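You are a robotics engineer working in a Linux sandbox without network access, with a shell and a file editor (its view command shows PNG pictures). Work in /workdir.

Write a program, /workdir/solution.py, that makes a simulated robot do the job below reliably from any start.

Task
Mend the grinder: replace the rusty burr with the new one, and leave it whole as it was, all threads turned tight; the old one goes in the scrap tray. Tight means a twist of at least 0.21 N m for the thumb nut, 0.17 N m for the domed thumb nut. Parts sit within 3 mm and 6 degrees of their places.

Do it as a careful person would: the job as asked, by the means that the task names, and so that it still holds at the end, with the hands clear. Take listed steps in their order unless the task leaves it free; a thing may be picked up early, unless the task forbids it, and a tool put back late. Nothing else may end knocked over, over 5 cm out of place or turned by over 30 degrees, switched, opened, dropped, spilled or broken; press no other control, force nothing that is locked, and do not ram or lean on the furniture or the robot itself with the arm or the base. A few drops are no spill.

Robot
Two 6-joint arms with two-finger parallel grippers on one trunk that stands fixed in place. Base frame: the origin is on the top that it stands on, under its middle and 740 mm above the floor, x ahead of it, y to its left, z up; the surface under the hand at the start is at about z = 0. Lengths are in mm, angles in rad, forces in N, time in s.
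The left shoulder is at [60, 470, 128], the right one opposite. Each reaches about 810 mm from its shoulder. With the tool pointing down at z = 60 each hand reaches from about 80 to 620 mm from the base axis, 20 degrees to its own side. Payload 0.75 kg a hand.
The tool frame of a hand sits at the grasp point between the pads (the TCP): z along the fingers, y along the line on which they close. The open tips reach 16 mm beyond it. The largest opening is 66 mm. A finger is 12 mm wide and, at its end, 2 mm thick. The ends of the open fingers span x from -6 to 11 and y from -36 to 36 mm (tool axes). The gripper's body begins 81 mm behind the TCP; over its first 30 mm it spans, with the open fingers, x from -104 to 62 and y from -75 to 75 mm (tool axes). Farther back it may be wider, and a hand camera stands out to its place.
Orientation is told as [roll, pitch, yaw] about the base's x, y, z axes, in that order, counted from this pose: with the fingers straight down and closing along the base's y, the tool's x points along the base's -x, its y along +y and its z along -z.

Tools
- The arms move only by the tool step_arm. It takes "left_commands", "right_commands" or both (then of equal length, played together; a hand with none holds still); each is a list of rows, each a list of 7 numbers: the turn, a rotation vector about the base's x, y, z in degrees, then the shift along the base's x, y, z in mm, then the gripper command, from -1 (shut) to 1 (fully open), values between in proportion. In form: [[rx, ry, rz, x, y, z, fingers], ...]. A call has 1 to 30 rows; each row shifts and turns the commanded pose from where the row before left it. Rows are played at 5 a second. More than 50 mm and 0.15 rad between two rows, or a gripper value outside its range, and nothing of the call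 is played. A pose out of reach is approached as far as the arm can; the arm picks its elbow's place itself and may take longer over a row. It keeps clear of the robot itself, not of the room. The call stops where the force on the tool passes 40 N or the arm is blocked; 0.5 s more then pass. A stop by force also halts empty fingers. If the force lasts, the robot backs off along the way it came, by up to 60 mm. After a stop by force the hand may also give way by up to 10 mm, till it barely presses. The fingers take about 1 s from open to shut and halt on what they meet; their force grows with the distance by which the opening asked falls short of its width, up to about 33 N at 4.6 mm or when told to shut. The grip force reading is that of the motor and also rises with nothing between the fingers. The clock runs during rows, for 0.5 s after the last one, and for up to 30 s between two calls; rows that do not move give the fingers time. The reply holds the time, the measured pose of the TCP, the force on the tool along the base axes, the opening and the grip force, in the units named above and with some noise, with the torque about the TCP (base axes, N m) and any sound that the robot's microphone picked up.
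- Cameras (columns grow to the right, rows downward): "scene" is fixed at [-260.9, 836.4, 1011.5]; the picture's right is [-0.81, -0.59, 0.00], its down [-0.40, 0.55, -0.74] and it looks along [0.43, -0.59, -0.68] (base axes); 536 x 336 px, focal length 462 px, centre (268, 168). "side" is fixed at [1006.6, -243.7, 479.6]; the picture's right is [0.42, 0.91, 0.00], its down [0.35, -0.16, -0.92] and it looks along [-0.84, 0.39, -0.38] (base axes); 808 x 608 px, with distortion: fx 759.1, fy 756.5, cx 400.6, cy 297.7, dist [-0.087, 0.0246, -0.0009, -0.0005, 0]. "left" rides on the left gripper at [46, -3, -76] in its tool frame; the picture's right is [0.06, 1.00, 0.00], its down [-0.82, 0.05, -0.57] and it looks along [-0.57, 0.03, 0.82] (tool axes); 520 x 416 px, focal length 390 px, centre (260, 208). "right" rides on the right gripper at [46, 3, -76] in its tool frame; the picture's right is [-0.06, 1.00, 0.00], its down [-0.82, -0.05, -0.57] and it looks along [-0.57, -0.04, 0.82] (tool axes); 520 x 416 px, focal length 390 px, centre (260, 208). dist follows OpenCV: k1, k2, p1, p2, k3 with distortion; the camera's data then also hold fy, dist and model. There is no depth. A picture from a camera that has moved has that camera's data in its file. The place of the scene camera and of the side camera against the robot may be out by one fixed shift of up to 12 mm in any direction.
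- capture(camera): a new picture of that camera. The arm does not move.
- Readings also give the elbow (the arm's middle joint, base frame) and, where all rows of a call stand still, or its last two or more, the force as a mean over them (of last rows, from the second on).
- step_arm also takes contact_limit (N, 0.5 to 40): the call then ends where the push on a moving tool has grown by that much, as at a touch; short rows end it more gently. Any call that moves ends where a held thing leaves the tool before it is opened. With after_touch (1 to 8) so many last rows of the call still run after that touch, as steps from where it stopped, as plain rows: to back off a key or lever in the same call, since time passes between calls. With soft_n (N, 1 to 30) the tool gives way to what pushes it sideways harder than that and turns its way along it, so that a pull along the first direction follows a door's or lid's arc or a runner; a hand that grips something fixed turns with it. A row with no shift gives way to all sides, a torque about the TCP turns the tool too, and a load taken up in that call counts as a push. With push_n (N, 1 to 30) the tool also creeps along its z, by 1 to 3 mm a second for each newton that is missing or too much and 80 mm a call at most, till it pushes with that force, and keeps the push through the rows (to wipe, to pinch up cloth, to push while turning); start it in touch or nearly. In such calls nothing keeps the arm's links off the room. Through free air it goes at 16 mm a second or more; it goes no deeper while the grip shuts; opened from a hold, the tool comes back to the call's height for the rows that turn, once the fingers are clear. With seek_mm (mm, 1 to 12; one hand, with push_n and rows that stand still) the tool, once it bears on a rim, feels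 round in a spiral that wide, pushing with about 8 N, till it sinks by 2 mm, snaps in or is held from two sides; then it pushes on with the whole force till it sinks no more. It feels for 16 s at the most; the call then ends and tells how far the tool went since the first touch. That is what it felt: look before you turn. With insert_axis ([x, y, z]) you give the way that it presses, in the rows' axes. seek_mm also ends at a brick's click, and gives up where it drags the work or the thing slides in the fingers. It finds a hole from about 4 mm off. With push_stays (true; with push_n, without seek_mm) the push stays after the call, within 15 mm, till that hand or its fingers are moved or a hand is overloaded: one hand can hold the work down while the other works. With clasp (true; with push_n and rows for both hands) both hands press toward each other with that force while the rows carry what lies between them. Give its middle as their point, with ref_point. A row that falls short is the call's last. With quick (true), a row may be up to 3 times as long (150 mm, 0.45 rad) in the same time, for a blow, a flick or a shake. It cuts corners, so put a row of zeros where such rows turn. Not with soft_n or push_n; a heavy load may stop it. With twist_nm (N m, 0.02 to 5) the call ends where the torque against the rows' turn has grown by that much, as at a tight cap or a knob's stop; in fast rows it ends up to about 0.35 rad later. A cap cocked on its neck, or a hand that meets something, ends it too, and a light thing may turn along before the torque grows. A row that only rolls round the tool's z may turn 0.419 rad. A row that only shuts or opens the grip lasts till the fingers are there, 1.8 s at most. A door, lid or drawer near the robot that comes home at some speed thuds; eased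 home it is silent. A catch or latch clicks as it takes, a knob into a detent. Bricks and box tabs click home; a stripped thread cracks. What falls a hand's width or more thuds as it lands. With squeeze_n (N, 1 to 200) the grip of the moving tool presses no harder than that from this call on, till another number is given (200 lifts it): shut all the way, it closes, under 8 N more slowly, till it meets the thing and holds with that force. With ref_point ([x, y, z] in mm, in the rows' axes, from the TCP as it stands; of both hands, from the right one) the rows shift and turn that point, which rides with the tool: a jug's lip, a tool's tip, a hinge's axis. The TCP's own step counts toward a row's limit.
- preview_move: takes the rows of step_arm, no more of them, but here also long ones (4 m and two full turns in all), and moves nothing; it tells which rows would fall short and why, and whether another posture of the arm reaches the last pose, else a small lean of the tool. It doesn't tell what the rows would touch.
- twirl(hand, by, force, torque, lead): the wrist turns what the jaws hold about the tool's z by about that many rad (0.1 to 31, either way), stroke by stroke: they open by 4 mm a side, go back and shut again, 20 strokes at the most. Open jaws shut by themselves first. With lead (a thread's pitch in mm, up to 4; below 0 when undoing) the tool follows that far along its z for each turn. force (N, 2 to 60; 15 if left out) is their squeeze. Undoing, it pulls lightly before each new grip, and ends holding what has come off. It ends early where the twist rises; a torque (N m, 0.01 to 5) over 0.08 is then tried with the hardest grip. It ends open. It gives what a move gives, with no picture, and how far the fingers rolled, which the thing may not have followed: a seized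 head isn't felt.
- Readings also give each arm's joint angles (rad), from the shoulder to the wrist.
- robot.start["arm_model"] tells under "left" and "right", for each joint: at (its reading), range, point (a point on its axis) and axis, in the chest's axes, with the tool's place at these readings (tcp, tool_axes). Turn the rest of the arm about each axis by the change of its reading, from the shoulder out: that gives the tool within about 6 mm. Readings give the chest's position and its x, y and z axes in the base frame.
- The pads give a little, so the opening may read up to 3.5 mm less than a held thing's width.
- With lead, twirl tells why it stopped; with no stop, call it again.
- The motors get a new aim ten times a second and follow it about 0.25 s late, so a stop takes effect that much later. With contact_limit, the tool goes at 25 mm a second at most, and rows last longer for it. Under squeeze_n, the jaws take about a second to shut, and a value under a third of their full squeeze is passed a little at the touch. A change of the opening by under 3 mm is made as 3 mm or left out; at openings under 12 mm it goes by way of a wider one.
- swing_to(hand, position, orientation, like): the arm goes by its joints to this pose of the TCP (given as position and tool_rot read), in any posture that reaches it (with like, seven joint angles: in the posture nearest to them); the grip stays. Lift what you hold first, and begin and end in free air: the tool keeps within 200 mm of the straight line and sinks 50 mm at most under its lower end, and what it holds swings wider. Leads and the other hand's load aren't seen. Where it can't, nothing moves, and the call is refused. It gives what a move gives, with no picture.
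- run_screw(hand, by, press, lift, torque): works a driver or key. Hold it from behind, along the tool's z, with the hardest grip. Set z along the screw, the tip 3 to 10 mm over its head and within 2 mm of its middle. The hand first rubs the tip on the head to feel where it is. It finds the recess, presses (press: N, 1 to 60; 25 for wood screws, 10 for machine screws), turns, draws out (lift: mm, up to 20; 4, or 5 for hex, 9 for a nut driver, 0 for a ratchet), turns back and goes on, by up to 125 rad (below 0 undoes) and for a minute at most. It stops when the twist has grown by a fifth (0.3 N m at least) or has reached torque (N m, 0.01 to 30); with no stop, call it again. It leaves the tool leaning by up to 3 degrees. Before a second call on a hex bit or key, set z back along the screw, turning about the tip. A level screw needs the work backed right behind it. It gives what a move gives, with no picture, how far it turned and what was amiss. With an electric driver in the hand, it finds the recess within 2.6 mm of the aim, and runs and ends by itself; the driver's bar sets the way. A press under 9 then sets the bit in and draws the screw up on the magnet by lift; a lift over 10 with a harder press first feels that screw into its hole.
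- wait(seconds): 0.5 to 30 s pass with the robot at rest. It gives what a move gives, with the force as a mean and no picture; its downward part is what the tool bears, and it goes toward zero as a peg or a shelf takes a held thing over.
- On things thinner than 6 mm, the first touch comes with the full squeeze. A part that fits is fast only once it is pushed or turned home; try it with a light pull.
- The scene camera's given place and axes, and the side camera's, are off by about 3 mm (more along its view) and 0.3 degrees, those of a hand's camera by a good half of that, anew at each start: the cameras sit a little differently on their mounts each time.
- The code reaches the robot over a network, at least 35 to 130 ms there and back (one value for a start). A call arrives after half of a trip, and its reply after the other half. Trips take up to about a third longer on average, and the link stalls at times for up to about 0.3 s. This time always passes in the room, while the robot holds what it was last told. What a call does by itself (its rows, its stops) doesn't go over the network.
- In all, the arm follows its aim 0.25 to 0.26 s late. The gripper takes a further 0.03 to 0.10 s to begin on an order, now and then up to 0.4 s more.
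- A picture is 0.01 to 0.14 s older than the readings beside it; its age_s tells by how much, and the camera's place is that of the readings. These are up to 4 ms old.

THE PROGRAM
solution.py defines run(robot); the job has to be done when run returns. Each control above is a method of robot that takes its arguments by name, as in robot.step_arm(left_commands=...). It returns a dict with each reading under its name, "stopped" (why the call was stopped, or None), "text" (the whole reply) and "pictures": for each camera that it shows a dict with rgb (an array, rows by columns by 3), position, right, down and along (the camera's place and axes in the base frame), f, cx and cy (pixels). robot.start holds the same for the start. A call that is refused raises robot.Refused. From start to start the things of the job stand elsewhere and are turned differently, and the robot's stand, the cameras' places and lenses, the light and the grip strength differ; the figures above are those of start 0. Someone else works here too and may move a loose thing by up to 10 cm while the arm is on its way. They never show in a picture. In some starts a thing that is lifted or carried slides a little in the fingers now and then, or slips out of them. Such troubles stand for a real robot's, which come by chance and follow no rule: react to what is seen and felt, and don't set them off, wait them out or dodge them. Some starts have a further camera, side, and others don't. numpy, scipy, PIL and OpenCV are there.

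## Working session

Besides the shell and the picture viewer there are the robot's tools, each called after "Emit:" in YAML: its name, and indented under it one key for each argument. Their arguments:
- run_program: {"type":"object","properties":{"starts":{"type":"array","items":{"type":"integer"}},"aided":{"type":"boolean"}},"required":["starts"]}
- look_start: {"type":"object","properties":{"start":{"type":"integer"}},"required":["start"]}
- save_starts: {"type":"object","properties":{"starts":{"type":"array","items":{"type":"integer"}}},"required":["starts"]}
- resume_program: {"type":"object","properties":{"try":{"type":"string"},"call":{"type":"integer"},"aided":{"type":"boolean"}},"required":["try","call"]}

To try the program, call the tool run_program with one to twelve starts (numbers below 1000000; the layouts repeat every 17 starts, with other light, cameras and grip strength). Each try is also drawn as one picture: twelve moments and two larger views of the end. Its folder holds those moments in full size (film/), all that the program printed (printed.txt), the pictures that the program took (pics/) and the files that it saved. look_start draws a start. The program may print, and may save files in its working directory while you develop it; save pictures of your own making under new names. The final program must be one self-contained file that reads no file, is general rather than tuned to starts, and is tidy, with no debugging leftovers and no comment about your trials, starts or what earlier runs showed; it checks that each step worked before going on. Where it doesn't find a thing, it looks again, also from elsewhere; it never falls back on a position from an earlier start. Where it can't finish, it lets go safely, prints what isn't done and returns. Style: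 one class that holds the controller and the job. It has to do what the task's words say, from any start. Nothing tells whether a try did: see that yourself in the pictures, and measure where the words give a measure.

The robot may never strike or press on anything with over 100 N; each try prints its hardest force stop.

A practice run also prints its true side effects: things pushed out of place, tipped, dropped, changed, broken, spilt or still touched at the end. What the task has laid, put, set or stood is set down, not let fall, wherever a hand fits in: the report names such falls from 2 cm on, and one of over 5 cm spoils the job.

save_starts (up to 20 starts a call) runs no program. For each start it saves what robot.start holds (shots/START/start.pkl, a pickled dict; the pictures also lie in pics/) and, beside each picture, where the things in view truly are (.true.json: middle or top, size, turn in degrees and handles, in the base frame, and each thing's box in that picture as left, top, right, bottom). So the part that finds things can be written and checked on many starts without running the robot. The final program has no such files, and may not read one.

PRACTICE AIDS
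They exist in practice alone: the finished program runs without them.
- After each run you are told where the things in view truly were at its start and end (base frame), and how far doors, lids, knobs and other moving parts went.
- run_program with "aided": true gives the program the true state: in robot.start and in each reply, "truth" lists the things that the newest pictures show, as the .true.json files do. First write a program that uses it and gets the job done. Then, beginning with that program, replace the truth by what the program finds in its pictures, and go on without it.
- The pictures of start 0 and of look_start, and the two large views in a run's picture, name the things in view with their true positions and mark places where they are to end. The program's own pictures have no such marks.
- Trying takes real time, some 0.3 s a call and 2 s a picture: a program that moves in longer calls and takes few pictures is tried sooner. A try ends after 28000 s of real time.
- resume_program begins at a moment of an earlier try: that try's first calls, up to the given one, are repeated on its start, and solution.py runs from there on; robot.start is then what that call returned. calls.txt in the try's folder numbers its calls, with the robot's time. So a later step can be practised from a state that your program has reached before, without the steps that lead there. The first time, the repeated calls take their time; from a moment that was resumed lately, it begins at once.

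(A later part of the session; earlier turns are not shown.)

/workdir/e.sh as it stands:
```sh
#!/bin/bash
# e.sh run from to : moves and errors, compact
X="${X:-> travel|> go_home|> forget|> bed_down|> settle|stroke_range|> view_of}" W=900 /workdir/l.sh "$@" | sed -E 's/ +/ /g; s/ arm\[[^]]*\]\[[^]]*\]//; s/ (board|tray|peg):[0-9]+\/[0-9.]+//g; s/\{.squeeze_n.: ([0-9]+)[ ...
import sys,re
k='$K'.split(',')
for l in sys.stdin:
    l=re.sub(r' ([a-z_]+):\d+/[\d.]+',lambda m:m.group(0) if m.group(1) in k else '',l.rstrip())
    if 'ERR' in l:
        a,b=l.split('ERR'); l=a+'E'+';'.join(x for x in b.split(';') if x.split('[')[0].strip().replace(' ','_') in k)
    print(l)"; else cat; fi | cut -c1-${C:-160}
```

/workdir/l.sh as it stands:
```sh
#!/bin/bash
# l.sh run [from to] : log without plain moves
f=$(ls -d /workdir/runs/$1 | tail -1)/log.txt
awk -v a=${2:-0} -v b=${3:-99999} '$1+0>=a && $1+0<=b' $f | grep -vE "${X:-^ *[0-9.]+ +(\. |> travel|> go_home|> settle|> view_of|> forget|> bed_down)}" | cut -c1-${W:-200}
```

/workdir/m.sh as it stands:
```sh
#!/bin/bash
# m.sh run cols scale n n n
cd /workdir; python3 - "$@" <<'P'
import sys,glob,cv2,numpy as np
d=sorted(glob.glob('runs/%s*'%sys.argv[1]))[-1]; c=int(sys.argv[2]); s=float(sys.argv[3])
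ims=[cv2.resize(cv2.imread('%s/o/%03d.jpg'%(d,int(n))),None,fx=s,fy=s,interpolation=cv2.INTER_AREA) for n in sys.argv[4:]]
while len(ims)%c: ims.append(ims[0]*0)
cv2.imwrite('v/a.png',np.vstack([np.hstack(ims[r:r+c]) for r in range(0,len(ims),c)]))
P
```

```bash
cd /workdir && K=body,new_burr C=150 ./e.sh 011_start11 860 1010 | sed -E 's/ T-?[0-9.]+//' | head -150; tail -30 runs/011_start11/printed.txt | cut -c1-300
```

```text
 863.9 . l17 [266.5 44.8 209.4] y-62 l0 F[-3.2 8.6 -3.2] w32.7
 863.9 #112 l body:146/0.83 new_burr:174/0.80 E body[1.1 -2.5 -0.0] y0.5; new burr[0.2 -2.3 1.7] t1/1
 865.4 . l3 [264.4 37.4 190.9] y-62 l1 F[0.6 0.1 3.0] w32.7
 866.3 . l2 [265.1 37.5 189.7] y-62 l1 F[2.7 -6.7 -2.6] w32.7
 867.3 . l2 [265.0 39.4 195.5] y-62 l1 F[1.3 -3.3 -3.1] w32.7
 868.3 . l2 [266.1 39.6 197.1] y-62 l1 F[-0.5 3.1 -6.9] w32.7
 869.3 . l2 [265.1 39.2 197.3] y-63 l1 F[4.5 -10.7 2.0] w32.7
 870.3 . l2 [265.3 40.3 196.1] y-62 l1 F[6.9 -15.9 4.8] w32.7
 870.3 #113 l body:171/0.89 new_burr:174/0.81 E body[1.1 -2.5 -0.0] y0.4; new burr[0.1 -1.9 2.1] t0/0
 871.6 . l2 [266.2 39.4 197.5] y-62 l1 F[-2.8 8.1 -7.9] w32.7
 872.6 . l2 [266.1 39.7 194.3] y-62 l1 F[5.1 -12.1 4.3] w32.7
 873.6 . l2 [265.6 40.3 196.1] y-63 l1 F[-4.0 11.6 -7.3] w32.7
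 874.6 . l2 [265.0 39.4 197.1] y-63 l1 F[-5.2 11.8 -7.3] w32.7
 875.6 . l2 [265.8 39.2 196.2] y-62 l1 F[3.3 -7.9 4.2] w32.7
 876.6 . l2 [265.7 39.6 196.0] y-62 l1 F[-5.2 10.0 -6.8] w32.7
 876.6 > sink(left, _, 79.50)
 876.6 #114 l body:173/0.89 new_burr:173/0.81 E body[1.2 -2.5 -0.0] y0.5; new burr[0.2 -2.6 2.0] t0/1
 878.4 . l4 [265.7 40.0 194.2] y-62 l1 F[2.4 -6.1 4.6] w32.7
 879.8 . l4 [266.0 39.6 192.6] y-62 l1 F[1.6 -4.7 3.8] w32.7
 881.2 . l4 [265.8 39.9 190.8] y-62 l1 F[2.6 -8.2 5.0] w32.7
 882.6 . l4 [266.1 38.7 187.6] y-62 l1 F[4.6 -11.3 4.1] w32.7
 882.6 < sink = True
 882.6 #115 l body:180/0.84 new_burr:173/0.81 E body[1.3 -2.6 -0.0] y0.5; new burr[0.5 -2.2 1.3] t0/1
 883.8 . l2 [265.5 39.3 187.3] y-62 l1 F[0.3 -3.1 -1.9] w32.7
 883.8 > sink(left, _, 71.50)
 883.8 #116 l body:182/0.85 new_burr:173/0.82 E body[1.3 -2.6 -0.0] y0.4; new burr[1.0 -2.8 1.2] t0/0
 885.5 . l4 [265.8 39.5 183.9] y-62 l1 F[7.0 -14.5 6.0] w32.7
 886.9 . l4 [266.1 39.8 181.8] y-62 l1 F[0.7 -3.2 3.5] w32.7
 888.1 . l3 [266.0 39.3 180.1] y-62 l1 F[1.3 -4.3 4.1] w32.7
 888.1 < sink = True
 888.1 > sink(left, _, 68.00, 5)
 888.1 #117 l body:185/0.83 new_burr:173/0.80 E body[1.3 -2.7 -0.0] y0.4; new burr[0.6 -2.8 2.1] t0/1
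 889.5 . l3 [266.2 39.3 176.2] y-62 l1 F[1.6 -3.2 4.2] w32.7
 889.5 < sink = True
 889.5 #118 l body:191/0.81 new_burr:173/0.81 E body[1.3 -2.7 -0.0] y0.4; new burr[0.7 -2.9 1.3] t0/0
 890.8 . l2 [266.2 39.3 176.0] y-62 l1 F[1.1 -2.2 3.7] w32.7
 891.8 . l2 [265.8 39.6 174.6] y-62 l1 F[2.6 -4.9 4.8] w32.7
 892.8 . l2 [265.8 39.6 174.5] y-62 l1 F[1.0 -1.1 -2.1] w32.7
 893.8 . l2 [266.0 39.7 175.7] y-63 l1 F[-3.5 6.2 -7.8] w32.7
 893.8 > sink(left, _, 60.50)
 893.8 #119 l body:191/0.81 new_burr:173/0.81 E body[1.2 -2.7 -0.0] y0.3; new burr[0.6 -2.5 1.7] t0/0
 895.4 . l4 [266.1 39.3 176.2] y-63 l1 F[4.8 -8.7 2.4] w32.7
 896.8 . l4 [265.6 39.0 174.7] y-62 l1 F[6.6 -12.5 3.9] w32.7
 898.2 . l4 [265.2 39.2 170.7] y-62 l1 F[5.2 -12.6 3.3] w32.7
 899.4 . l3 [264.9 40.1 167.5] y-62 l1 F[-0.1 -0.6 3.7] w32.7
 899.4 < sink = True
 899.4 > sink(left, _, 34.39, 5)
 899.4 #120 l body:190/0.85 new_burr:173/0.82 E body[1.2 -2.8 -0.0] y0.3; new burr[0.4 -3.1 2.3] t0/0
 901.1 . l4 [265.9 39.8 157.9] y-63 l1 F[2.6 -6.4 4.8] w32.7
 902.5 . l4 [265.4 39.9 152.1] y-63 l1 F[1.3 -3.0 3.0] w32.7
 903.8 . l4 [265.4 39.5 145.1] y-62 l1 F[2.6 -4.3 4.0] w32.7
 904.8 . l2 [265.6 39.2 141.5] y-62 l1 F[-0.5 -0.3 1.7] w32.7
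 904.8 < sink = True
 904.8 > sink(left, _, 8.61, 5)
 904.8 #121 l body:250/0.86 new_burr:151/0.77 E body[1.4 -2.9 -0.0] y0.3; new burr[1.3 -2.4 2.6] t0/1
 906.5 . l4 [265.8 39.6 134.9] y-63 l1 F[-0.1 -0.9 4.8] w32.7
 907.9 . l4 [265.8 39.8 124.6] y-63 l2 F[1.7 -3.3 4.9] w32.7
 909.3 . l4 [265.7 39.6 118.2] y-62 l1 F[2.2 -3.1 4.2] w32.7
 909.3 < sink = True
 909.3 > sink(left, _, 4, 5)
 909.3 #122 l body:296/0.81 new_burr:148/0.73 E body[1.5 -2.8 -0.0] y0.3; new burr[1.4 -2.3 1.8] t0/0
 910.8 . l3 [266.2 40.4 110.7] y-62 l1 F[-1.1 2.4 6.6] w32.7
 910.8 < sink = True
 910.8 #123 l body:300/0.82 new_burr:149/0.75 E body[1.6 -2.6 -0.0] y0.3; new burr[1.6 -1.7 1.9] t0/1
 912.0 . l2 [266.3 40.1 110.7] y-63 l1 F[-6.4 14.9 3.1] w32.7
 913.1 . l2 [266.2 39.9 110.7] y-62 l2 F[-5.8 15.1 1.7] w32.7
 914.1 . l2 [265.9 39.8 110.5] y-62 l1 F[4.2 -7.7 10.1] w32.7
 915.1 . l2 [265.8 39.7 110.5] y-62 l1 F[-0.6 3.1 0.3] w32.7
 916.1 . l2 [265.7 39.6 110.6] y-63 l1 F[-4.7 13.5 -4.5] w32.7
 917.1 . l2 [265.8 39.6 110.7] y-62 l1 F[-5.1 11.7 -1.5] w32.7
 917.1 > sink(left, _, -3.50)
 917.1 #124 l body:298/0.79 new_burr:148/0.73 E body[1.6 -2.5 -0.0] y0.3; new burr[1.5 -2.3 2.0] t0/0
 918.7 . l4 [266.0 39.7 110.5] y-62 l1 F[-1.8 0.4 14.8] w32.7
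 918.7 < sink = False
 918.7 > let_go(left, new burr, body)
 918.7 #125 l body:297/0.83 new_burr:148/0.65 E body[1.8 -2.5 -0.0] y0.3; new burr[1.6 -1.4 1.7] t0/0
 919.8 . l1 [266.1 39.8 110.6] y-62 l1 F[-3.8 8.4 -3.7] w32.7
 920.8 . l1 [265.4 39.2 111.0] y-62 l1 F[0.5 1.7 -0.3] w41.8
 922.2 . l4 [266.5 38.1 120.7] y-62 l1 F[-1.4 2.5 -6.5] w41.8
 922.2 #126 l body:337/0.71 new_burr:154/0.66 E body[1.9 -2.6 -0.0] y0.4; new burr[2.1 -1.4 2.2] t2/0
 924.4 . l7 [265.9 35.2 214.8] y-63 l0 F[-2.8 7.4 -7.4] w41.8
 924.4 > recover()
 924.4 > put_away(left)
 924.4 > lower_away(left)
 924.4 > back_off(left)
 924.4 #127 l body:268/0.86 new_burr:67/0.71 E body[1.8 -2.8 -0.0] y0.3; new burr[2.0 -1.5 2.3] t2/0
 925.5 . l1 [265.7 34.8 215.4] y-63 l1 F[0.8 -0.8 -1.1] w41.8
 926.3 . l1 [265.6 34.7 215.5] y-63 l1 F[1.2 -0.1 -0.6] w41.8
 926.3 > bring(new burr, _)
 926.3 plan new burr 0.0s: left yaw 13 lean 2
 926.3 > take(left, new burr, [2.1 2.2 18.8])
 926.3 > approach(left, new burr, _, 85.67)
 929.5 . l13 [269.2 44.0 198.3] y13 l2 F[7.0 -12.7 2.6] w41.8
 929.5 #128 l body:292/0.83 new_burr:77/0.72 E body[1.7 -2.8 -0.0] y0.1; new burr[2.0 -1.7 1.9] t2/0
 931.1 . l4 [265.8 42.8 178.6] y12 l2 F[7.0 -15.5 4.8] w41.8
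 931.1 #129 l body:321/0.81 new_burr:94/0.65 E body[1.6 -2.8 -0.0] y0.1; new burr[1.9 -1.8 1.7] t2/0
 933.2 . l6 [267.0 41.8 147.0] y13 l2 F[0.7 -4.6 5.4] w41.8
 933.2 #130 l body:324/0.79 new_burr:130/0.73 E body[1.5 -2.9 -0.0] y0.1; new burr[1.9 -1.9 1.4] t2/0
 934.8 . l4 [268.0 43.8 122.8] y13 l2 F[1.3 -1.5 3.6] w41.8
 935.8 . l2 [267.6 44.2 120.5] y12 l2 F[-6.2 13.8 -4.3] w41.8
 936.8 . l2 [268.4 42.3 122.7] y13 l2 F[-0.8 2.8 -6.1] w41.8
 936.8 #131 l body:267/0.74 new_burr:148/0.73 E body[1.4 -2.9 -0.0] y0.0; new burr[1.8 -2.0 1.3] t2/0
 938.2 . l3 [268.2 41.5 111.4] y12 l2 F[1.6 -2.9 4.9] w41.8
 939.2 . l2 [266.8 44.0 107.6] y12 l2 F[-3.3 6.1 0.6] w41.8
 940.2 . l2 [267.9 41.6 109.1] y12 l2 F[1.7 -2.0 -2.2] w41.8
 941.2 . l2 [268.0 41.4 109.5] y12 l2 F[1.7 -4.2 -3.9] w41.8
 942.2 . l2 [267.1 43.7 110.6] y12 l2 F[-2.1 2.4 -4.9] w41.8
 943.2 . l2 [267.6 42.9 110.8] y12 l2 F[4.1 -9.2 0.0] w41.8
 943.2 #132 l body:248/0.77 new_burr:161/0.68 E body[1.3 -2.9 -0.0] y0.0; new burr[1.7 -2.1 1.2] t2/0
 944.2 . l1 [267.0 42.0 110.8] y13 l2 F[-0.1 -1.0 0.1] w41.8
 945.2 . l1 [267.0 42.0 110.9] y12 l2 F[-1.7 3.0 -1.0] w33.1 sq200
 945.2 > lift(left, new burr)
 946.4 . l3 [266.7 42.1 114.2] y12 l2 F[-1.6 4.2 -6.4] w33.1
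 947.6 . l3 [266.9 41.8 118.5] y12 l2 F[2.4 -4.0 -4.3] w33.1
 949.2 . l5 [266.8 41.8 131.1] y12 l2 F[-0.5 3.7 -8.0] w33.1
 949.2 #133 l body:237/0.79 new_burr:154/0.76 E body[1.2 -2.9 -0.0] y0.1; new burr[0.9 -2.6 1.9] t2/0
 951.0 . l5 [266.1 41.5 144.1] y12 l2 F[-0.2 5.1 -8.6] w33.1
 952.6 . l5 [266.5 41.6 156.3] y12 l1 F[-1.1 4.1 -8.1] w33.1
 954.2 . l5 [266.2 42.0 171.1] y12 l2 F[-0.8 3.4 -8.5] w33.1
 954.2 #134 l body:232/0.80 new_burr:180/0.76 E body[1.3 -2.8 -0.0] y0.1; new burr[1.1 -2.5 1.3] t1/0
 956.1 . l5 [267.3 41.7 183.8] y12 l2 F[-0.7 2.8 -8.2] w33.1
 957.7 . l5 [266.9 43.1 197.6] y12 l2 F[-6.6 11.2 -7.6] w33.1
 957.7 < bring = left
 957.7 > insert(left, new burr)
 957.7 #135 l body:237/0.86 new_burr:180/0.77 E body[1.4 -2.7 -0.0] y0.1; new burr[0.9 -2.5 1.5] t1/0
 961.2 . l13 [267.0 40.5 195.1] y-62 l0 F[5.0 -11.9 1.6] w33.1
 961.2 #136 l body:167/0.88 new_burr:181/0.76 E body[1.5 -2.8 -0.0] y0.3; new burr[1.3 -2.5 1.7] t2/2
 962.4 . l2 [266.6 39.9 198.8] y-62 l2 F[7.8 -16.7 3.9] w33.1
 963.4 . l2 [264.7 38.9 195.1] y-62 l2 F[6.2 -14.0 4.5] w33.1
 964.4 . l2 [265.0 40.2 195.8] y-62 l2 F[-6.3 13.1 -7.9] w33.1
 965.4 . l2 [266.5 39.8 197.6] y-62 l2 F[-6.8 13.2 -7.3] w33.1
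 966.4 . l2 [267.0 39.0 196.8] y-62 l2 F[-1.2 5.6 -1.8] w33.1
 967.4 . l2 [265.6 38.1 196.7] y-62 l2 F[-0.3 1.3 0.1] w33.1
 967.4 #137 l body:158/0.88 new_burr:181/0.78 E body[1.4 -2.8 -0.0] y0.3; new burr[1.1 -1.8 1.7] t0/1
 968.6 . l2 [265.3 38.6 196.5] y-63 l2 F[-3.0 3.9 -2.3] w33.1
 969.6 . l2 [265.2 39.6 196.4] y-62 l2 F[-4.2 9.7 -5.3] w33.1
 970.6 . l2 [265.6 39.8 196.5] y-62 l2 F[-5.5 11.5 -7.1] w33.1
 971.6 . l2 [265.9 39.1 196.6] y-62 l2 F[-1.0 1.8 0.0] w33.1
 971.6 > sink(left, _, 79.50)
 971.6 #138 l body:157/0.86 new_burr:181/0.78 E body[1.2 -2.8 -0.0] y0.4; new burr[0.5 -1.9 1.7] t0/1
 973.3 . l4 [265.9 39.8 192.8] y-62 l2 F[-0.6 1.3 0.6] w33.1
 974.7 . l4 [266.0 39.5 190.0] y-62 l2 F[1.4 -4.5 4.8] w33.1
 975.9 . l3 [265.2 39.1 188.6] y-62 l2 F[4.6 -7.2 4.9] w33.1
 975.9 < sink = True
 975.9 #139 l body:174/0.83 new_burr:181/0.78 E body[1.2 -2.8 -0.0] y0.4; new burr[0.7 -1.8 2.4] t0/1
 977.1 . l2 [265.1 38.9 187.5] y-62 l2 F[4.0 -10.4 2.6] w33.1
 978.1 . l2 [265.3 38.4 187.0] y-62 l2 F[5.9 -11.8 1.8] w33.1
 979.1 . l2 [266.3 40.1 187.5] y-62 l2 F[-0.3 -1.4 -6.0] w33.1
 980.1 . l2 [266.3 40.0 187.9] y-62 l2 F[0.0 0.4 -6.1] w33.1
 981.1 . l2 [264.2 39.8 188.7] y-62 l2 F[-1.7 5.1 -8.1] w33.1
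Setback (take off the second nut): stopped in row 6 (right hand): the held thing left the tool; the commanded pose is now the measured one
Setback (put on the new burr): the new burr isn't on its seat
Setback (put on the new burr): the new burr isn't on its seat
Setback (put on the hopper): the hopper has been moved
HALT setbacks
END steps 10 clock 1487 calls 1192 pics 235 wall 4653 cpu 90
```

```bash
cd /workdir && K=ring C=150 ./e.sh 011_start13 1079 1215 | sed -E 's/ T-?[0-9.]+//; s/ w[0-9.]+$//' | awk '{printf "%s | ", $0; if (NR%2==0) print ""}' | cut -c1-220 | head -75; grep -i setback runs/011_start13/printed.txt | cut -c1-200
```

```text
1079.4 . l1 [376.5 164.8 206.2] y-41 l1 F[-1.7 -0.1 -6.2] | 1079.4 ==== step 9 call 770 wall 2004 cpu 63: put on the ring | 
1079.4 > bring(ring, _) | 1079.4 plan ring 0.1s: left yaw -109 lean 1 | 
1079.4 > take(left, ring, [2.9 0.6 24.5]) | 1079.4 > approach(left, ring, _, 20) | 
1082.7 . l13 [235.8 -5.0 71.7] y-108 l1 F[-4.5 15.5 -0.6] | 1082.7 #148 l ring:164/0.94 E ring[0.9 2.1 -0.8] t1/0 | 
1083.9 . l2 [236.6 -10.2 65.9] y-110 l0 F[5.6 -16.9 1.0] | 1084.9 . l2 [234.2 -6.8 66.4] y-110 l1 F[5.6 -17.4 -0.2] | 
1084.9 #149 l ring:204/0.93 E ring[0.9 2.1 -0.8] t1/0 | 1086.5 . l4 [236.0 -6.9 54.3] y-110 l1 F[0.9 -3.3 4.5] | 
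1087.5 . l2 [235.0 -5.7 46.3] y-109 l1 F[1.8 -2.8 3.8] | 1088.5 . l2 [234.8 -6.8 49.3] y-109 l1 F[-1.3 5.8 -5.3] | 
1088.5 #150 l ring:242/0.86 E ring[0.9 2.1 -0.8] t1/0 | 1089.9 . l3 [234.3 -3.7 36.3] y-109 l1 F[2.1 -4.8 4.0] | 
1090.9 . l2 [234.7 -5.0 33.6] y-109 l1 F[-5.2 16.8 -1.8] | 1091.9 . l2 [234.6 -6.2 34.6] y-109 l1 F[-1.4 2.6 -5.1] | 
1092.9 . l2 [234.8 -7.4 36.1] y-109 l1 F[1.4 -3.7 -3.3] | 1093.9 . l2 [234.5 -7.5 36.5] y-109 l1 F[6.6 -16.3 -1.3] | 
1094.9 . l2 [234.2 -6.2 36.9] y-110 l1 F[3.2 -8.2 -1.8] | 1094.9 #151 l ring:269/0.83 E ring[0.9 2.1 -0.7] t1/0 | 
1096.0 . l1 [234.4 -7.5 37.0] y-109 l1 F[2.2 -4.9 0.3] | 1097.5 . l1 [234.5 -7.2 37.2] y-110 l1 F[0.3 -0.5 0.1] w53.0 sq200 | 
1097.5 > lift(left, ring) | 1099.1 . l5 [234.4 -8.0 42.6] y-110 l1 F[0.4 0.5 -7.8] | 
1100.7 . l5 [234.4 -7.9 53.4] y-110 l1 F[-0.5 2.0 -9.1] | 1101.9 . l3 [235.2 -8.7 61.4] y-110 l1 F[5.7 -16.5 -3.8] | 
1101.9 < bring = left | 1101.9 > insert(left, ring) | 
1101.9 #152 l ring:268/0.66 E ring[0.5 0.6 -1.8] t1/1 | 1105.8 . l15 [362.8 144.8 201.2] y-46 l4 F[5.3 -23.6 11.3] | 
1107.0 . l3 [372.7 173.0 216.6] y-43 l2 F[3.3 -16.0 3.7] | 1108.0 . l2 [372.9 173.4 216.7] y-43 l2 F[-9.9 -2.4 -4.5] | 
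1109.1 . l2 [372.6 170.1 216.3] y-44 l2 F[-14.0 3.3 -8.1] | 1109.1 #153 l ring:236/0.51 E ring[-1.2 3.8 -8.6] t7/33 | 
1110.5 . l3 [373.6 166.0 206.9] y-44 l5 F[-15.1 2.8 -4.7] | 1111.5 . l2 [373.9 165.4 206.4] y-44 l6 F[-14.1 1.8 -3.7] | 
1112.5 . l2 [373.5 164.4 205.4] y-44 l6 F[-13.9 -2.3 0.4] | 1113.5 . l2 [373.7 164.5 205.3] y-44 l6 F[-2.1 -12.9 2.9] | 
1114.5 . l2 [373.8 164.7 205.4] y-44 l6 F[3.0 -18.9 8.6] | 1115.5 . l2 [373.9 165.4 205.4] y-44 l6 F[2.0 -18.6 7.9] | 
1115.5 > follow(_, body) | 1115.5 match body n=1 reach 4 0.2s: 0.23[370.2 168.7 92.0] | 
1115.5 match body n=11 reach 64 0.3s: 0.28[373.6 167.1 92.0] 0.27[377.3 172.8 92.0] 0.24[369.7 165.3 92.0] | 1115.5 #154 l ring:231/0.49 E ring[-2.5 3.4 -6.9] t2/26 | 
1117.4 . l2 [377.2 166.8 206.1] y-45 l7 F[-15.8 -0.7 -1.1] | 1118.4 . l2 [377.4 166.9 206.0] y-45 l7 F[-12.7 -2.8 0.6] | 
1119.4 . l2 [376.3 167.6 203.5] y-45 l8 F[1.0 -13.1 8.8] | 1120.4 . l2 [376.2 167.5 203.4] y-45 l8 F[-3.0 -7.8 2.5] | 
1121.4 . l2 [376.2 167.6 203.3] y-45 l8 F[-11.1 0.6 -5.7] | 1122.4 . l2 [376.3 167.8 203.3] y-44 l8 F[1.9 -10.5 -2.5] | 
1122.4 > follow(_, body) | 1122.4 match body n=1 reach 4 0.2s: 0.21[370.8 170.4 92.0] | 
1122.4 match body n=11 reach 64 0.3s: 0.22[369.5 170.3 92.0] 0.21[384.2 166.6 92.0] 0.21[385.5 168.1 92.0] | 1122.4 #155 l ring:228/0.53 E ring[-2.0 2.2 -7.6] t0/25 | 
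1124.3 . l2 [376.1 167.3 203.5] y-45 l8 F[0.0 -8.0 -1.6] | 1125.3 . l2 [375.2 168.1 204.2] y-45 l8 F[-10.3 3.1 -6.8] | 
1126.3 . l2 [374.5 165.6 205.6] y-45 l8 F[-12.1 3.6 -8.3] | 1127.3 . l2 [373.6 164.3 205.3] y-45 l8 F[12.9 -23.0 8.2] | 
1128.3 . l2 [373.8 166.1 205.7] y-45 l8 F[6.5 -17.2 5.2] | 1129.3 . l2 [374.2 167.6 206.3] y-45 l8 F[-9.5 -2.3 -1.2] | 
1129.3 > follow(_, body) | 1129.3 match body n=1 reach 4 0.3s: 0.26[371.1 170.5 92.0] | 
1129.3 match body n=11 reach 64 0.3s: 0.26[371.1 170.5 92.0] 0.23[380.4 166.1 92.0] 0.21[374.3 184.7 92.0] | 1129.3 > sink(left, _, 79.50) | 
1129.3 #156 l ring:226/0.55 E ring[-2.0 1.9 -7.8] t0/25 | 1131.7 . l4 [374.2 167.3 206.4] y-45 l8 F[-13.4 -0.4 -2.1] | 
1133.1 . l4 [374.3 167.0 206.1] y-45 l8 F[-11.3 -2.6 0.4] | 1134.5 . l4 [374.4 165.5 201.3] y-45 l9 F[-5.9 -8.2 7.2] | 
1135.9 . l4 [374.2 165.5 201.2] y-45 l8 F[8.3 -23.0 12.4] | 1135.9 < sink = False | 
1135.9 > follow(_, body) | 1135.9 match body n=1 reach 4 0.2s: 0.26[370.6 169.8 92.0] | 
1135.9 match body n=11 reach 64 0.3s: 0.26[370.6 169.8 92.0] 0.21[383.1 166.3 92.0] 0.20[396.1 167.1 92.0] | 1135.9 #157 l ring:222/0.56 E ring[-2.0 0.8 -6.9] t1/25 | 
1137.8 . l2 [375.4 167.5 201.8] y-45 l10 F[-16.5 1.0 -3.5] | 1138.8 . l2 [375.7 167.8 201.9] y-45 l10 F[-7.7 -6.2 -3.8] | 
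1139.8 . l2 [376.3 167.7 202.1] y-45 l10 F[-0.9 -10.3 -2.0] | 1140.8 . l2 [376.6 167.4 202.2] y-45 l10 F[5.7 -17.2 3.0] | 
1141.8 . l2 [377.1 166.9 202.5] y-45 l9 F[11.8 -20.6 4.2] | 1142.8 . l2 [377.1 166.9 202.8] y-45 l9 F[-1.9 -8.2 -8.0] | 
1142.8 > follow(_, body) | 1142.8 match body n=1 reach 4 0.2s: 0.26[370.6 171.1 92.0] | 
1142.8 match body n=11 reach 64 0.3s: 0.26[370.6 171.1 92.0] 0.21[382.4 167.0 92.0] 0.20[386.6 168.6 92.0] | 1142.8 #158 l ring:220/0.55 E ring[-2.4 0.4 -7.2] t1/24 | 
1144.7 . l2 [375.7 167.8 205.6] y-45 l9 F[-8.1 -0.7 -7.4] | 1145.7 . l2 [375.0 168.3 207.3] y-45 l10 F[-11.7 2.6 -7.1] | 
1146.7 . l2 [374.5 166.7 206.5] y-45 l9 F[4.4 -13.7 8.1] | 1147.7 . l2 [374.4 166.3 206.1] y-45 l9 F[3.4 -14.2 10.7] | 
1148.7 . l2 [374.4 166.0 205.7] y-45 l9 F[-10.7 -2.3 0.9] | 1149.7 . l2 [374.4 166.0 205.5] y-45 l9 F[-6.4 -6.2 5.2] | 
1149.7 > follow(_, body) | 1149.7 match body n=1 reach 4 0.2s: 0.28[371.8 171.4 92.0] | 
1149.7 match body n=11 reach 64 0.3s: 0.28[371.8 171.4 92.0] 0.21[395.8 167.8 92.0] 0.20[381.0 167.2 92.0] | 1149.7 #159 l ring:218/0.54 E ring[-2.0 0.5 -7.4] t0/24 | 
1151.6 . l2 [374.4 165.4 205.7] y-45 l10 F[-5.9 -7.1 5.0] | 1152.6 . l2 [374.4 165.5 205.6] y-45 l10 F[2.0 -15.7 7.1] | 
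1153.6 . l2 [374.7 166.7 204.0] y-45 l10 F[9.5 -23.4 12.2] | 1154.6 . l2 [374.8 167.1 204.0] y-45 l10 F[-4.1 -11.7 6.8] | 
1155.7 . l2 [375.0 167.2 204.0] y-45 l10 F[-10.0 -4.8 2.2] | 1155.7 > follow(_, body) | 
1155.7 match body n=1 reach 4 0.3s: 0.25[370.5 171.4 92.0] | 1155.7 match body n=11 reach 64 0.3s: 0.25[370.5 171.4 92.0] 0.20[373.6 186.6 92.0] 0.19[378.1 168.6 92.0] | 
1155.7 > sink(left, _, 79.50) | 1155.7 #160 l ring:218/0.55 E ring[-2.5 -0.3 -7.0] t0/24 | 
1158.0 . l4 [377.1 170.0 201.8] y-45 l10 F[-1.6 -12.5 8.5] | 1159.5 . l5 [376.8 170.1 201.1] y-45 l10 F[10.4 -21.3 11.7] | 
1159.5 < sink = False | 1159.5 > follow(_, body) | 
1159.5 match body n=1 reach 4 0.2s: 0.18[370.4 171.5 92.0] | 1159.5 match body n=11 reach 64 0.2s: 0.22[373.4 189.1 92.0] 0.21[368.5 172.0 92.0] 0.20[377.8 170.1 92.0] | 
1159.5 #161 l ring:214/0.51 E ring[-2.4 -1.0 -7.1] t0/23 | 1161.4 . l2 [376.8 169.9 201.6] y-45 l10 F[-7.1 -1.7 -8.9] | 
1162.4 . l2 [375.8 168.7 203.2] y-45 l10 F[-7.2 -0.6 -8.1] | 1163.4 . l2 [374.4 165.6 205.7] y-46 l10 F[-12.2 4.2 -8.8] | 
1164.4 . l2 [373.6 164.7 205.8] y-46 l10 F[-0.5 -8.3 0.2] | 1165.4 . l2 [373.6 164.7 205.8] y-46 l10 F[6.1 -15.7 6.1] | 
1166.3 . l2 [373.6 164.8 205.7] y-46 l10 F[10.9 -22.5 11.2] | 1166.3 > follow(_, body) | 
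1166.3 match body n=1 reach 4 0.2s: 0.30[371.4 170.6 92.0] | 1166.3 match body n=11 reach 64 0.3s: 0.30[372.8 184.2 92.0] 0.23[380.6 167.7 92.0] 0.22[394.0 168.1 92.0] | 
1166.3 #162 l ring:216/0.55 E ring[-2.8 -1.2 -6.7] t0/24 | 1168.4 . l2 [374.2 166.9 206.3] y-45 l10 F[10.0 -21.9 12.9] | 
1169.4 . l2 [374.5 166.7 205.3] y-45 l10 F[-4.5 -7.8 6.8] | 1169.4 > follow(_, body) | 
1169.4 match body n=1 reach 4 0.3s: 0.29[371.3 171.9 92.0] | 1169.4 match body n=11 reach 64 0.3s: 0.29[371.3 171.9 92.0] 0.21[377.6 169.0 92.0] 0.20[381.8 169.3 92.0] | 
1169.4 #163 l ring:215/0.56 E ring[-1.9 -1.7 -7.1] t0/24 | 1171.3 . l2 [374.6 166.4 205.1] y-45 l10 F[-9.6 -4.4 3.3] | 
1172.3 . l2 [375.1 168.5 201.7] y-46 l11 F[-11.7 -1.3 -0.5] | 1173.3 . l2 [376.1 168.1 202.5] y-45 l10 F[-9.7 -1.3 -8.4] | 
1174.4 . l2 [376.2 168.0 202.5] y-45 l11 F[6.5 -16.8 4.4] | 1175.4 . l2 [375.8 166.1 202.0] y-45 l10 F[13.2 -20.8 6.1] | 
1176.4 . l2 [375.4 167.7 202.7] y-46 l10 F[13.1 -21.3 3.9] | 1176.4 > follow(_, body) | 
1176.4 match body n=1 reach 4 0.3s: 0.26[371.2 172.1 92.0] | 1176.4 match body n=11 reach 64 0.3s: 0.26[371.2 172.1 92.0] 0.22[378.1 169.9 92.0] 0.20[367.2 173.1 92.0] | 
1176.4 > sink(left, _, 79.50) | 1176.4 #164 l ring:216/0.54 E ring[-2.4 -1.4 -6.3] t0/24 | 
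1178.7 . l4 [374.9 167.7 203.2] y-45 l10 F[13.0 -20.5 7.0] | 1180.1 . l4 [374.6 167.1 202.9] y-45 l9 F[-1.4 -7.4 2.8] | 
1181.5 . l4 [374.1 166.8 202.8] y-45 l10 F[-10.6 2.1 -4.4] | 1182.9 . l4 [374.0 166.5 202.5] y-45 l10 F[-8.7 -1.6 -1.5] | 
1184.3 . l4 [373.5 166.2 202.2] y-46 l10 F[-1.9 -10.0 8.3] | 1185.7 . l4 [374.0 166.1 201.3] y-45 l10 F[1.9 -15.2 12.9] | 
1185.7 < sink = False | 1185.7 > follow(_, body) | 
1185.7 match body n=1 reach 4 0.3s: 0.26[371.3 172.1 92.0] | 1185.7 match body n=11 reach 64 0.3s: 0.26[371.3 172.1 92.0] 0.20[394.6 171.3 92.0] 0.20[393.3 171.2 92.0] | 
Setback (take off the crank): the crank isn't where it was
Setback (put the rusty burr in the tray): stopped in row 6 (right hand): the held thing left the tool; the commanded pose is now the measured one
Setback (put on the ring): the ring won't go down
Setback (put on the first nut): stopped in row 9 (left hand): the held thing left the tool; the commanded pose is now the measured one
HALT setbacks
```

```bash
cd /workdir && K=hopper,body C=150 X="> travel|> go_home|> forget|> bed_down|> settle|stroke_range|> view_of|match|follow" ./e.sh 011_start5 1010 1110 | sed -E 's/ T-?[0-9.]+//; s/ w[0-9.]+$//' | awk '{printf "%s | ", $0; if (NR%2==0) print ""}' | cut -c1-220 | head -50; grep -i setback runs/011_start5/printed.txt | cut -c1-200;  grep -E "====|SETBACK" runs/011_start5/log.txt | tail -8 | cut -c1-150
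```

```text
1012.8 . l13 [338.6 84.9 228.9] y-103 l1 F[-9.6 14.5 -8.9] | 1012.8 #155 l body:14/0.72 hopper:323/0.89 E body[1.8 -1.3 -0.0] y-0.9; hopper[1.9 1.8 0.8] y-11.4 t34/34 | 
1015.8 . l7 [343.6 89.3 220.7] y-100 l34 F[10.1 -10.3 3.3] | 1016.9 . l2 [341.8 91.0 221.4] y-103 l33 F[-6.9 5.2 -4.2] | 
1017.9 . l2 [342.5 90.3 220.0] y-103 l33 F[-7.4 6.8 -5.4] | 1018.9 . l2 [342.8 89.9 222.1] y-103 l34 F[-7.4 7.0 -6.5] | 
1018.9 #156 l body:8/0.09 hopper:323/0.90 E hopper[-1.2 2.4 -6.2] y-7.7 t0/1 | 1020.1 . l2 [342.8 90.7 223.3] y-103 l34 F[-4.0 3.7 -2.8] | 
1021.1 . l2 [343.8 89.6 223.4] y-103 l34 F[2.6 -1.1 3.4] | 1022.1 . l2 [342.8 90.3 220.0] y-103 l34 F[3.9 -2.6 4.7] | 
1023.1 . l2 [341.3 89.8 219.4] y-103 l33 F[-5.9 4.0 -7.0] | 1024.1 . l2 [341.7 89.2 220.8] y-103 l33 F[-2.7 1.7 -3.6] | 
1025.1 . l2 [342.1 90.0 221.0] y-103 l33 F[5.2 -4.8 -0.7] | 1025.1 > sink(left, _, 59.50) | 
1025.1 #157 l body:10/0.00 hopper:323/0.91 E body[1.8 -1.3 -0.0] y-1.0; hopper[-1.7 2.6 -5.9] y-8.0 t0/1 | 1026.8 . l4 [342.8 89.9 218.1] y-103 l33 F[10.4 -8.9 2.6] | 
1028.2 . l4 [342.5 90.7 215.6] y-103 l33 F[2.3 -2.6 1.6] | 1029.6 . l4 [342.3 89.6 211.9] y-103 l34 F[1.2 -0.7 2.8] | 
1029.6 < sink = True | 1029.6 > sink(left, _, 34.13, 5) | 
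1029.6 #158 l body:14/0.08 hopper:322/0.92 E body[1.8 -1.3 -0.0] y-1.0; hopper[-1.4 2.2 -6.0] y-8.2 t0/1 | 1031.2 . l4 [343.5 90.3 204.1] y-103 l33 F[-0.2 0.2 1.4] | 
1032.6 . l4 [342.3 89.9 196.6] y-103 l33 F[1.4 -1.6 4.3] | 1034.0 . l4 [342.9 89.4 188.4] y-103 l33 F[2.5 -1.5 4.2] | 
1034.0 < sink = True | 1034.0 > sink(left, _, 27.00, 5) | 
1034.0 #159 l body:41/0.49 hopper:322/0.89 E body[-1.1 9.3 -0.0] y-3.2; hopper[-1.7 2.2 -5.4] y-8.0 t0/1 | 1036.6 . l7 [339.5 100.0 182.6] y-105 l34 F[10.6 -8.7 0.0] | 
1037.6 . l2 [339.9 100.7 180.2] y-105 l33 F[8.6 -9.0 0.9] | 1037.6 < sink = True | 
1037.6 #160 l body:49/0.70 hopper:322/0.88 E body[-2.9 11.6 -0.0] y-2.0; hopper[-1.7 2.5 -4.5] y-8.2 t0/1 | 1038.9 . l2 [339.7 103.2 181.6] y-104 l33 F[10.3 -8.6 1.5] | 
1039.9 . l2 [338.7 103.6 181.6] y-104 l33 F[-8.5 8.9 -3.8] | 1040.9 . l2 [338.8 102.3 181.6] y-104 l34 F[-9.0 7.6 -3.5] | 
1041.9 . l2 [340.0 102.1 181.5] y-104 l34 F[5.1 -4.0 0.8] | 1042.9 . l2 [339.7 102.5 181.6] y-104 l33 F[7.2 -5.3 -0.6] | 
1043.9 . l2 [339.1 103.0 181.6] y-104 l33 F[9.7 -8.1 0.8] | 1043.9 #161 l body:49/0.67 hopper:322/0.88 E body[-2.3 11.8 -0.0] y-1.9; hopper[-1.7 3.0 -4.3] y-7.8 t0/1 | 
1045.2 . l2 [338.3 103.6 181.7] y-104 l33 F[9.4 -8.6 0.9] | 1046.2 . l2 [338.1 103.6 181.7] y-104 l33 F[6.7 -5.8 0.4] | 
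1047.2 . l2 [338.7 102.4 181.6] y-104 l34 F[3.2 -1.5 3.8] | 1048.2 . l2 [338.5 102.5 181.7] y-104 l34 F[-4.1 3.1 -1.2] | 
1049.2 . l2 [337.6 103.0 181.6] y-104 l33 F[-7.6 6.8 -3.3] | 1050.2 . l2 [338.0 103.0 181.7] y-104 l33 F[9.6 -7.4 3.0] | 
1050.2 > sink(left, _, 19.50) | 1050.2 #162 l body:48/0.62 hopper:322/0.88 E body[-2.4 11.8 -0.0] y-1.8; hopper[-1.9 2.9 -4.2] y-7.9 t0/1 | 
1051.9 . l4 [338.0 103.3 181.7] y-104 l33 F[8.1 -7.1 6.5] | 1053.3 . l4 [338.2 103.1 181.7] y-104 l33 F[-0.5 1.6 5.2] | 
1054.7 . l4 [338.3 103.1 181.6] y-104 l34 F[-3.6 4.2 4.5] | 1056.1 . l4 [338.3 103.0 181.6] y-104 l34 F[-0.9 2.2 9.1] | 
1057.5 . l4 [338.6 102.6 181.2] y-103 l34 F[-5.4 7.0 8.0] | 1058.9 . l4 [338.7 102.5 181.2] y-104 l34 F[-5.7 8.0 9.0] | 
1060.3 . l4 [338.7 102.4 181.2] y-104 l34 F[0.5 2.0 12.6] | 1060.3 < sink = False | 
1060.3 > sink(left, _, 27.00, 5) | 1060.3 < sink = True | 
1060.3 #163 l body:49/0.63 hopper:322/0.88 E body[-3.6 12.1 -0.0] y-1.7; hopper[-2.1 2.9 -4.8] y-7.7 t0/1 | 1060.3 #164 l body:49/0.65 hopper:322/0.88 E body[-3.8 12.3 -0.0] y-1.7; hopper[-2.1 3.0 -4.9] y-7.7 t0/1 | 
1061.8 . l2 [338.6 102.3 181.0] y-104 l33 F[-2.1 2.9 7.4] | 1062.8 . l2 [337.7 103.2 181.3] y-104 l33 F[3.4 -4.1 8.0] | 
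1063.8 . l2 [337.7 103.3 181.3] y-104 l33 F[5.4 -4.8 12.3] | 1064.8 . l2 [337.7 103.3 181.3] y-104 l33 F[3.4 -4.8 11.5] | 
1065.8 . l2 [337.7 103.3 181.3] y-104 l33 F[5.0 -4.8 13.6] | 1066.8 . l2 [337.7 103.3 181.3] y-104 l34 F[-2.0 0.1 6.3] | 
1066.8 > sink(left, _, 19.50) | 1066.8 #165 l body:49/0.65 hopper:322/0.88 E body[-3.9 12.4 -0.0] y-1.7; hopper[-2.2 3.1 -4.7] y-7.7 t0/1 | 
1068.5 . l4 [337.7 103.5 181.1] y-104 l34 F[0.3 0.1 16.9] | 1068.5 < sink = False | 
1068.5 > sink(left, _, 27.00, 5) | 1068.5 < sink = True | 
1068.5 #166 l body:49/0.67 hopper:322/0.89 E body[-4.0 12.5 -0.0] y-1.6; hopper[-2.2 3.2 -4.9] y-7.8 t0/1 | 1068.5 #167 l body:49/0.69 hopper:322/0.88 E body[-4.2 12.7 -0.0] y-1.6; hopper[-2.3 3.3 -5.0] y-7.8 t0/1 | 
1070.0 . l2 [337.6 103.6 180.9] y-104 l34 F[-8.1 9.0 8.1] | 1070.0 > sink(left, _, 19.50) | 
1070.0 #168 l body:49/0.70 hopper:322/0.88 E body[-4.2 12.7 -0.0] y-1.5; hopper[-2.3 3.3 -5.0] y-7.8 t0/1 | 1071.7 . l4 [337.6 103.6 180.9] y-103 l33 F[-5.6 7.3 12.2] | 
1071.7 < sink = False | 1071.7 > sink(left, _, 27.00, 5) | 
1071.7 < sink = True | 1071.7 #169 l body:49/0.73 hopper:322/0.89 E body[-4.3 13.7 -0.0] y-1.5; hopper[-2.3 4.2 -5.1] y-8.4 t0/1 | 
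1071.7 #170 l body:49/0.73 hopper:322/0.88 E body[-4.4 13.7 -0.0] y-1.5; hopper[-2.4 4.2 -5.1] y-8.4 t0/1 | 1073.3 . l2 [337.4 103.5 180.7] y-103 l33 F[-1.8 1.2 14.5] | 
1074.3 . l2 [337.4 103.5 180.7] y-103 l33 F[-3.0 -1.4 9.9] | 1075.3 . l2 [337.4 103.6 180.7] y-103 l33 F[-3.7 -0.9 9.5] | 
1076.3 . l2 [337.4 103.7 180.7] y-103 l33 F[-0.1 -3.6 13.2] | 1077.3 . l2 [337.5 103.8 180.7] y-104 l33 F[0.5 -5.9 10.6] | 
1078.3 . l2 [337.5 104.0 180.6] y-104 l33 F[0.9 -8.6 12.2] | 1078.3 #171 l body:50/0.70 hopper:322/0.88 E body[-4.5 12.8 -0.0] y-1.5; hopper[-2.3 3.7 -5.2] y-7.6 t0/1 | 
1079.5 . l2 [337.5 104.4 180.6] y-103 l33 F[-2.2 -4.5 7.4] | 1079.5 > sink(left, _, 19.50) | 
1079.5 #172 l body:49/0.73 hopper:322/0.88 E body[-4.6 12.8 -0.0] y-1.5; hopper[-2.5 4.0 -5.3] y-8.2 t0/1 | 1081.2 . l4 [337.6 104.6 180.6] y-103 l33 F[-3.3 1.0 16.9] | 
1081.2 < sink = False | 1081.2 > sink(left, _, 27.00, 5) | 
1081.2 < sink = True | 1081.2 #173 l body:49/0.70 hopper:322/0.89 E body[-4.7 12.8 -0.0] y-1.5; hopper[-2.3 4.2 -5.3] y-8.4 t0/1 | 
1081.2 #174 l body:50/0.70 hopper:322/0.88 E body[-4.8 12.9 -0.0] y-1.4; hopper[-2.4 4.4 -5.3] y-8.4 t0/1 | 1082.8 . l2 [337.4 104.8 180.6] y-103 l33 F[-7.4 4.0 9.4] | 
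1083.8 . l2 [337.5 104.8 180.7] y-103 l33 F[-5.0 1.3 10.6] | 1084.8 . l2 [337.5 104.8 180.7] y-103 l33 F[6.6 -8.1 18.4] | 
Setback (put on the hopper): the hopper won't go down
Setback (put on the first nut): the first nut isn't where it was
Setback (put on the first nut): no grip brings the first nut to its place
Setback (put on the first nut): no grip brings the first nut to its place
HALT setbacks
 779.2 ==== step 8 call 537 wall 1413 cpu 45: put on the new burr
 915.2 ==== step 9 call 671 wall 1784 cpu 52: put on the ring
 993.1 ==== step 10 call 746 wall 1918 cpu 56: put on the hopper
1284.8  !! SETBACK the hopper won't go down
1435.5 ==== step 11 call 1191 wall 3170 cpu 84: put on the first nut
1474.0  !! SETBACK the first nut isn't where it was
1533.1  !! SETBACK no grip brings the first nut to its place
1538.3  !! SETBACK no grip brings the first nut to its place
```

```bash
cd /workdir && K=hopper,body C=150 X="> travel|> go_home|> forget|> bed_down|> settle|stroke_range|> view_of|match|follow" ./e.sh 011_start5 993 1013 | sed -E 's/ T-?[0-9.]+//' ; ./m.sh 011_start5 3 0.62 153 154 155 156 159 162
```

```text
 993.1 . l1 [347.3 83.0 222.3] y-56 l2 F[-2.6 5.1 -5.6] w66.0
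 993.1 ==== step 10 call 746 wall 1918 cpu 56: put on the hopper
 993.1 > bring(hopper, _)
 993.1 plan hopper 0.1s: left yaw -97 lean 0
 993.1 > take(left, hopper, [3.0 -0.4 44.5])
 993.1 > approach(left, hopper, _, 20)
 996.0 . l11 [446.6 215.2 105.5] y-97 l0 F[1.8 -2.0 4.3] w66.0
 996.0 #150 l body:90/0.29 hopper:293/0.96 E body[5.6 -2.6 -0.0] y4.5; hopper[2.7 2.2 -0.3] y-0.4 t0/0
 997.8 . l3 [450.8 216.4 87.6] y-98 l1 F[1.2 -1.6 3.8] w66.0
 997.8 #151 l body:69/0.28 hopper:338/0.93 E body[5.2 -2.8 -0.0] y4.1; hopper[2.7 2.2 -0.3] y-0.4 t0/0
 999.6 . l4 [450.9 216.4 70.1] y-97 l1 F[2.9 -1.8 3.8] w66.0
1000.6 . l2 [449.8 214.9 69.3] y-97 l0 F[1.8 -0.4 -0.6] w66.0
1000.6 #152 l body:68/0.50 hopper:376/0.93 E body[0.8 -0.2 -0.0] y0.1; hopper[2.8 2.2 -0.3] y-0.4 t0/0
1002.2 . l3 [449.4 215.0 55.7] y-97 l0 F[2.7 -1.7 3.8] w66.0
1002.2 #153 l body:56/0.60 hopper:405/0.92 E body[0.7 -0.4 -0.0] y0.2; hopper[2.8 2.2 -0.4] y-0.4 t0/0
1003.4 . l1 [448.3 215.2 54.8] y-97 l1 F[-2.3 2.1 -0.8] w66.0
1004.9 . l1 [448.5 214.9 55.0] y-97 l1 F[-3.2 3.1 -0.4] w56.7 sq200
1004.9 > lift(left, hopper)
1006.5 . l5 [447.0 215.5 60.7] y-97 l1 F[-1.3 1.3 -7.4] w56.7
1008.1 . l5 [450.2 214.7 72.9] y-97 l1 F[-1.2 1.0 -7.6] w56.7
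1009.1 . l2 [450.0 213.0 78.7] y-97 l0 F[11.5 -8.2 -2.4] w56.7
1009.1 < bring = left
1009.1 > insert(left, hopper)
1009.1 #154 l body:67/0.30 hopper:405/0.88 E body[0.8 -0.4 -0.0] y0.1; hopper[2.3 2.0 -0.5] y-0.0 t0/1
1012.8 . l13 [338.6 84.9 228.9] y-103 l1 F[-9.6 14.5 -8.9] w55.5
1012.8 #155 l body:14/0.72 hopper:323/0.89 E body[1.8 -1.3 -0.0] y-0.9; hopper[1.9 1.8 0.8] y-11.4 t34/34
```

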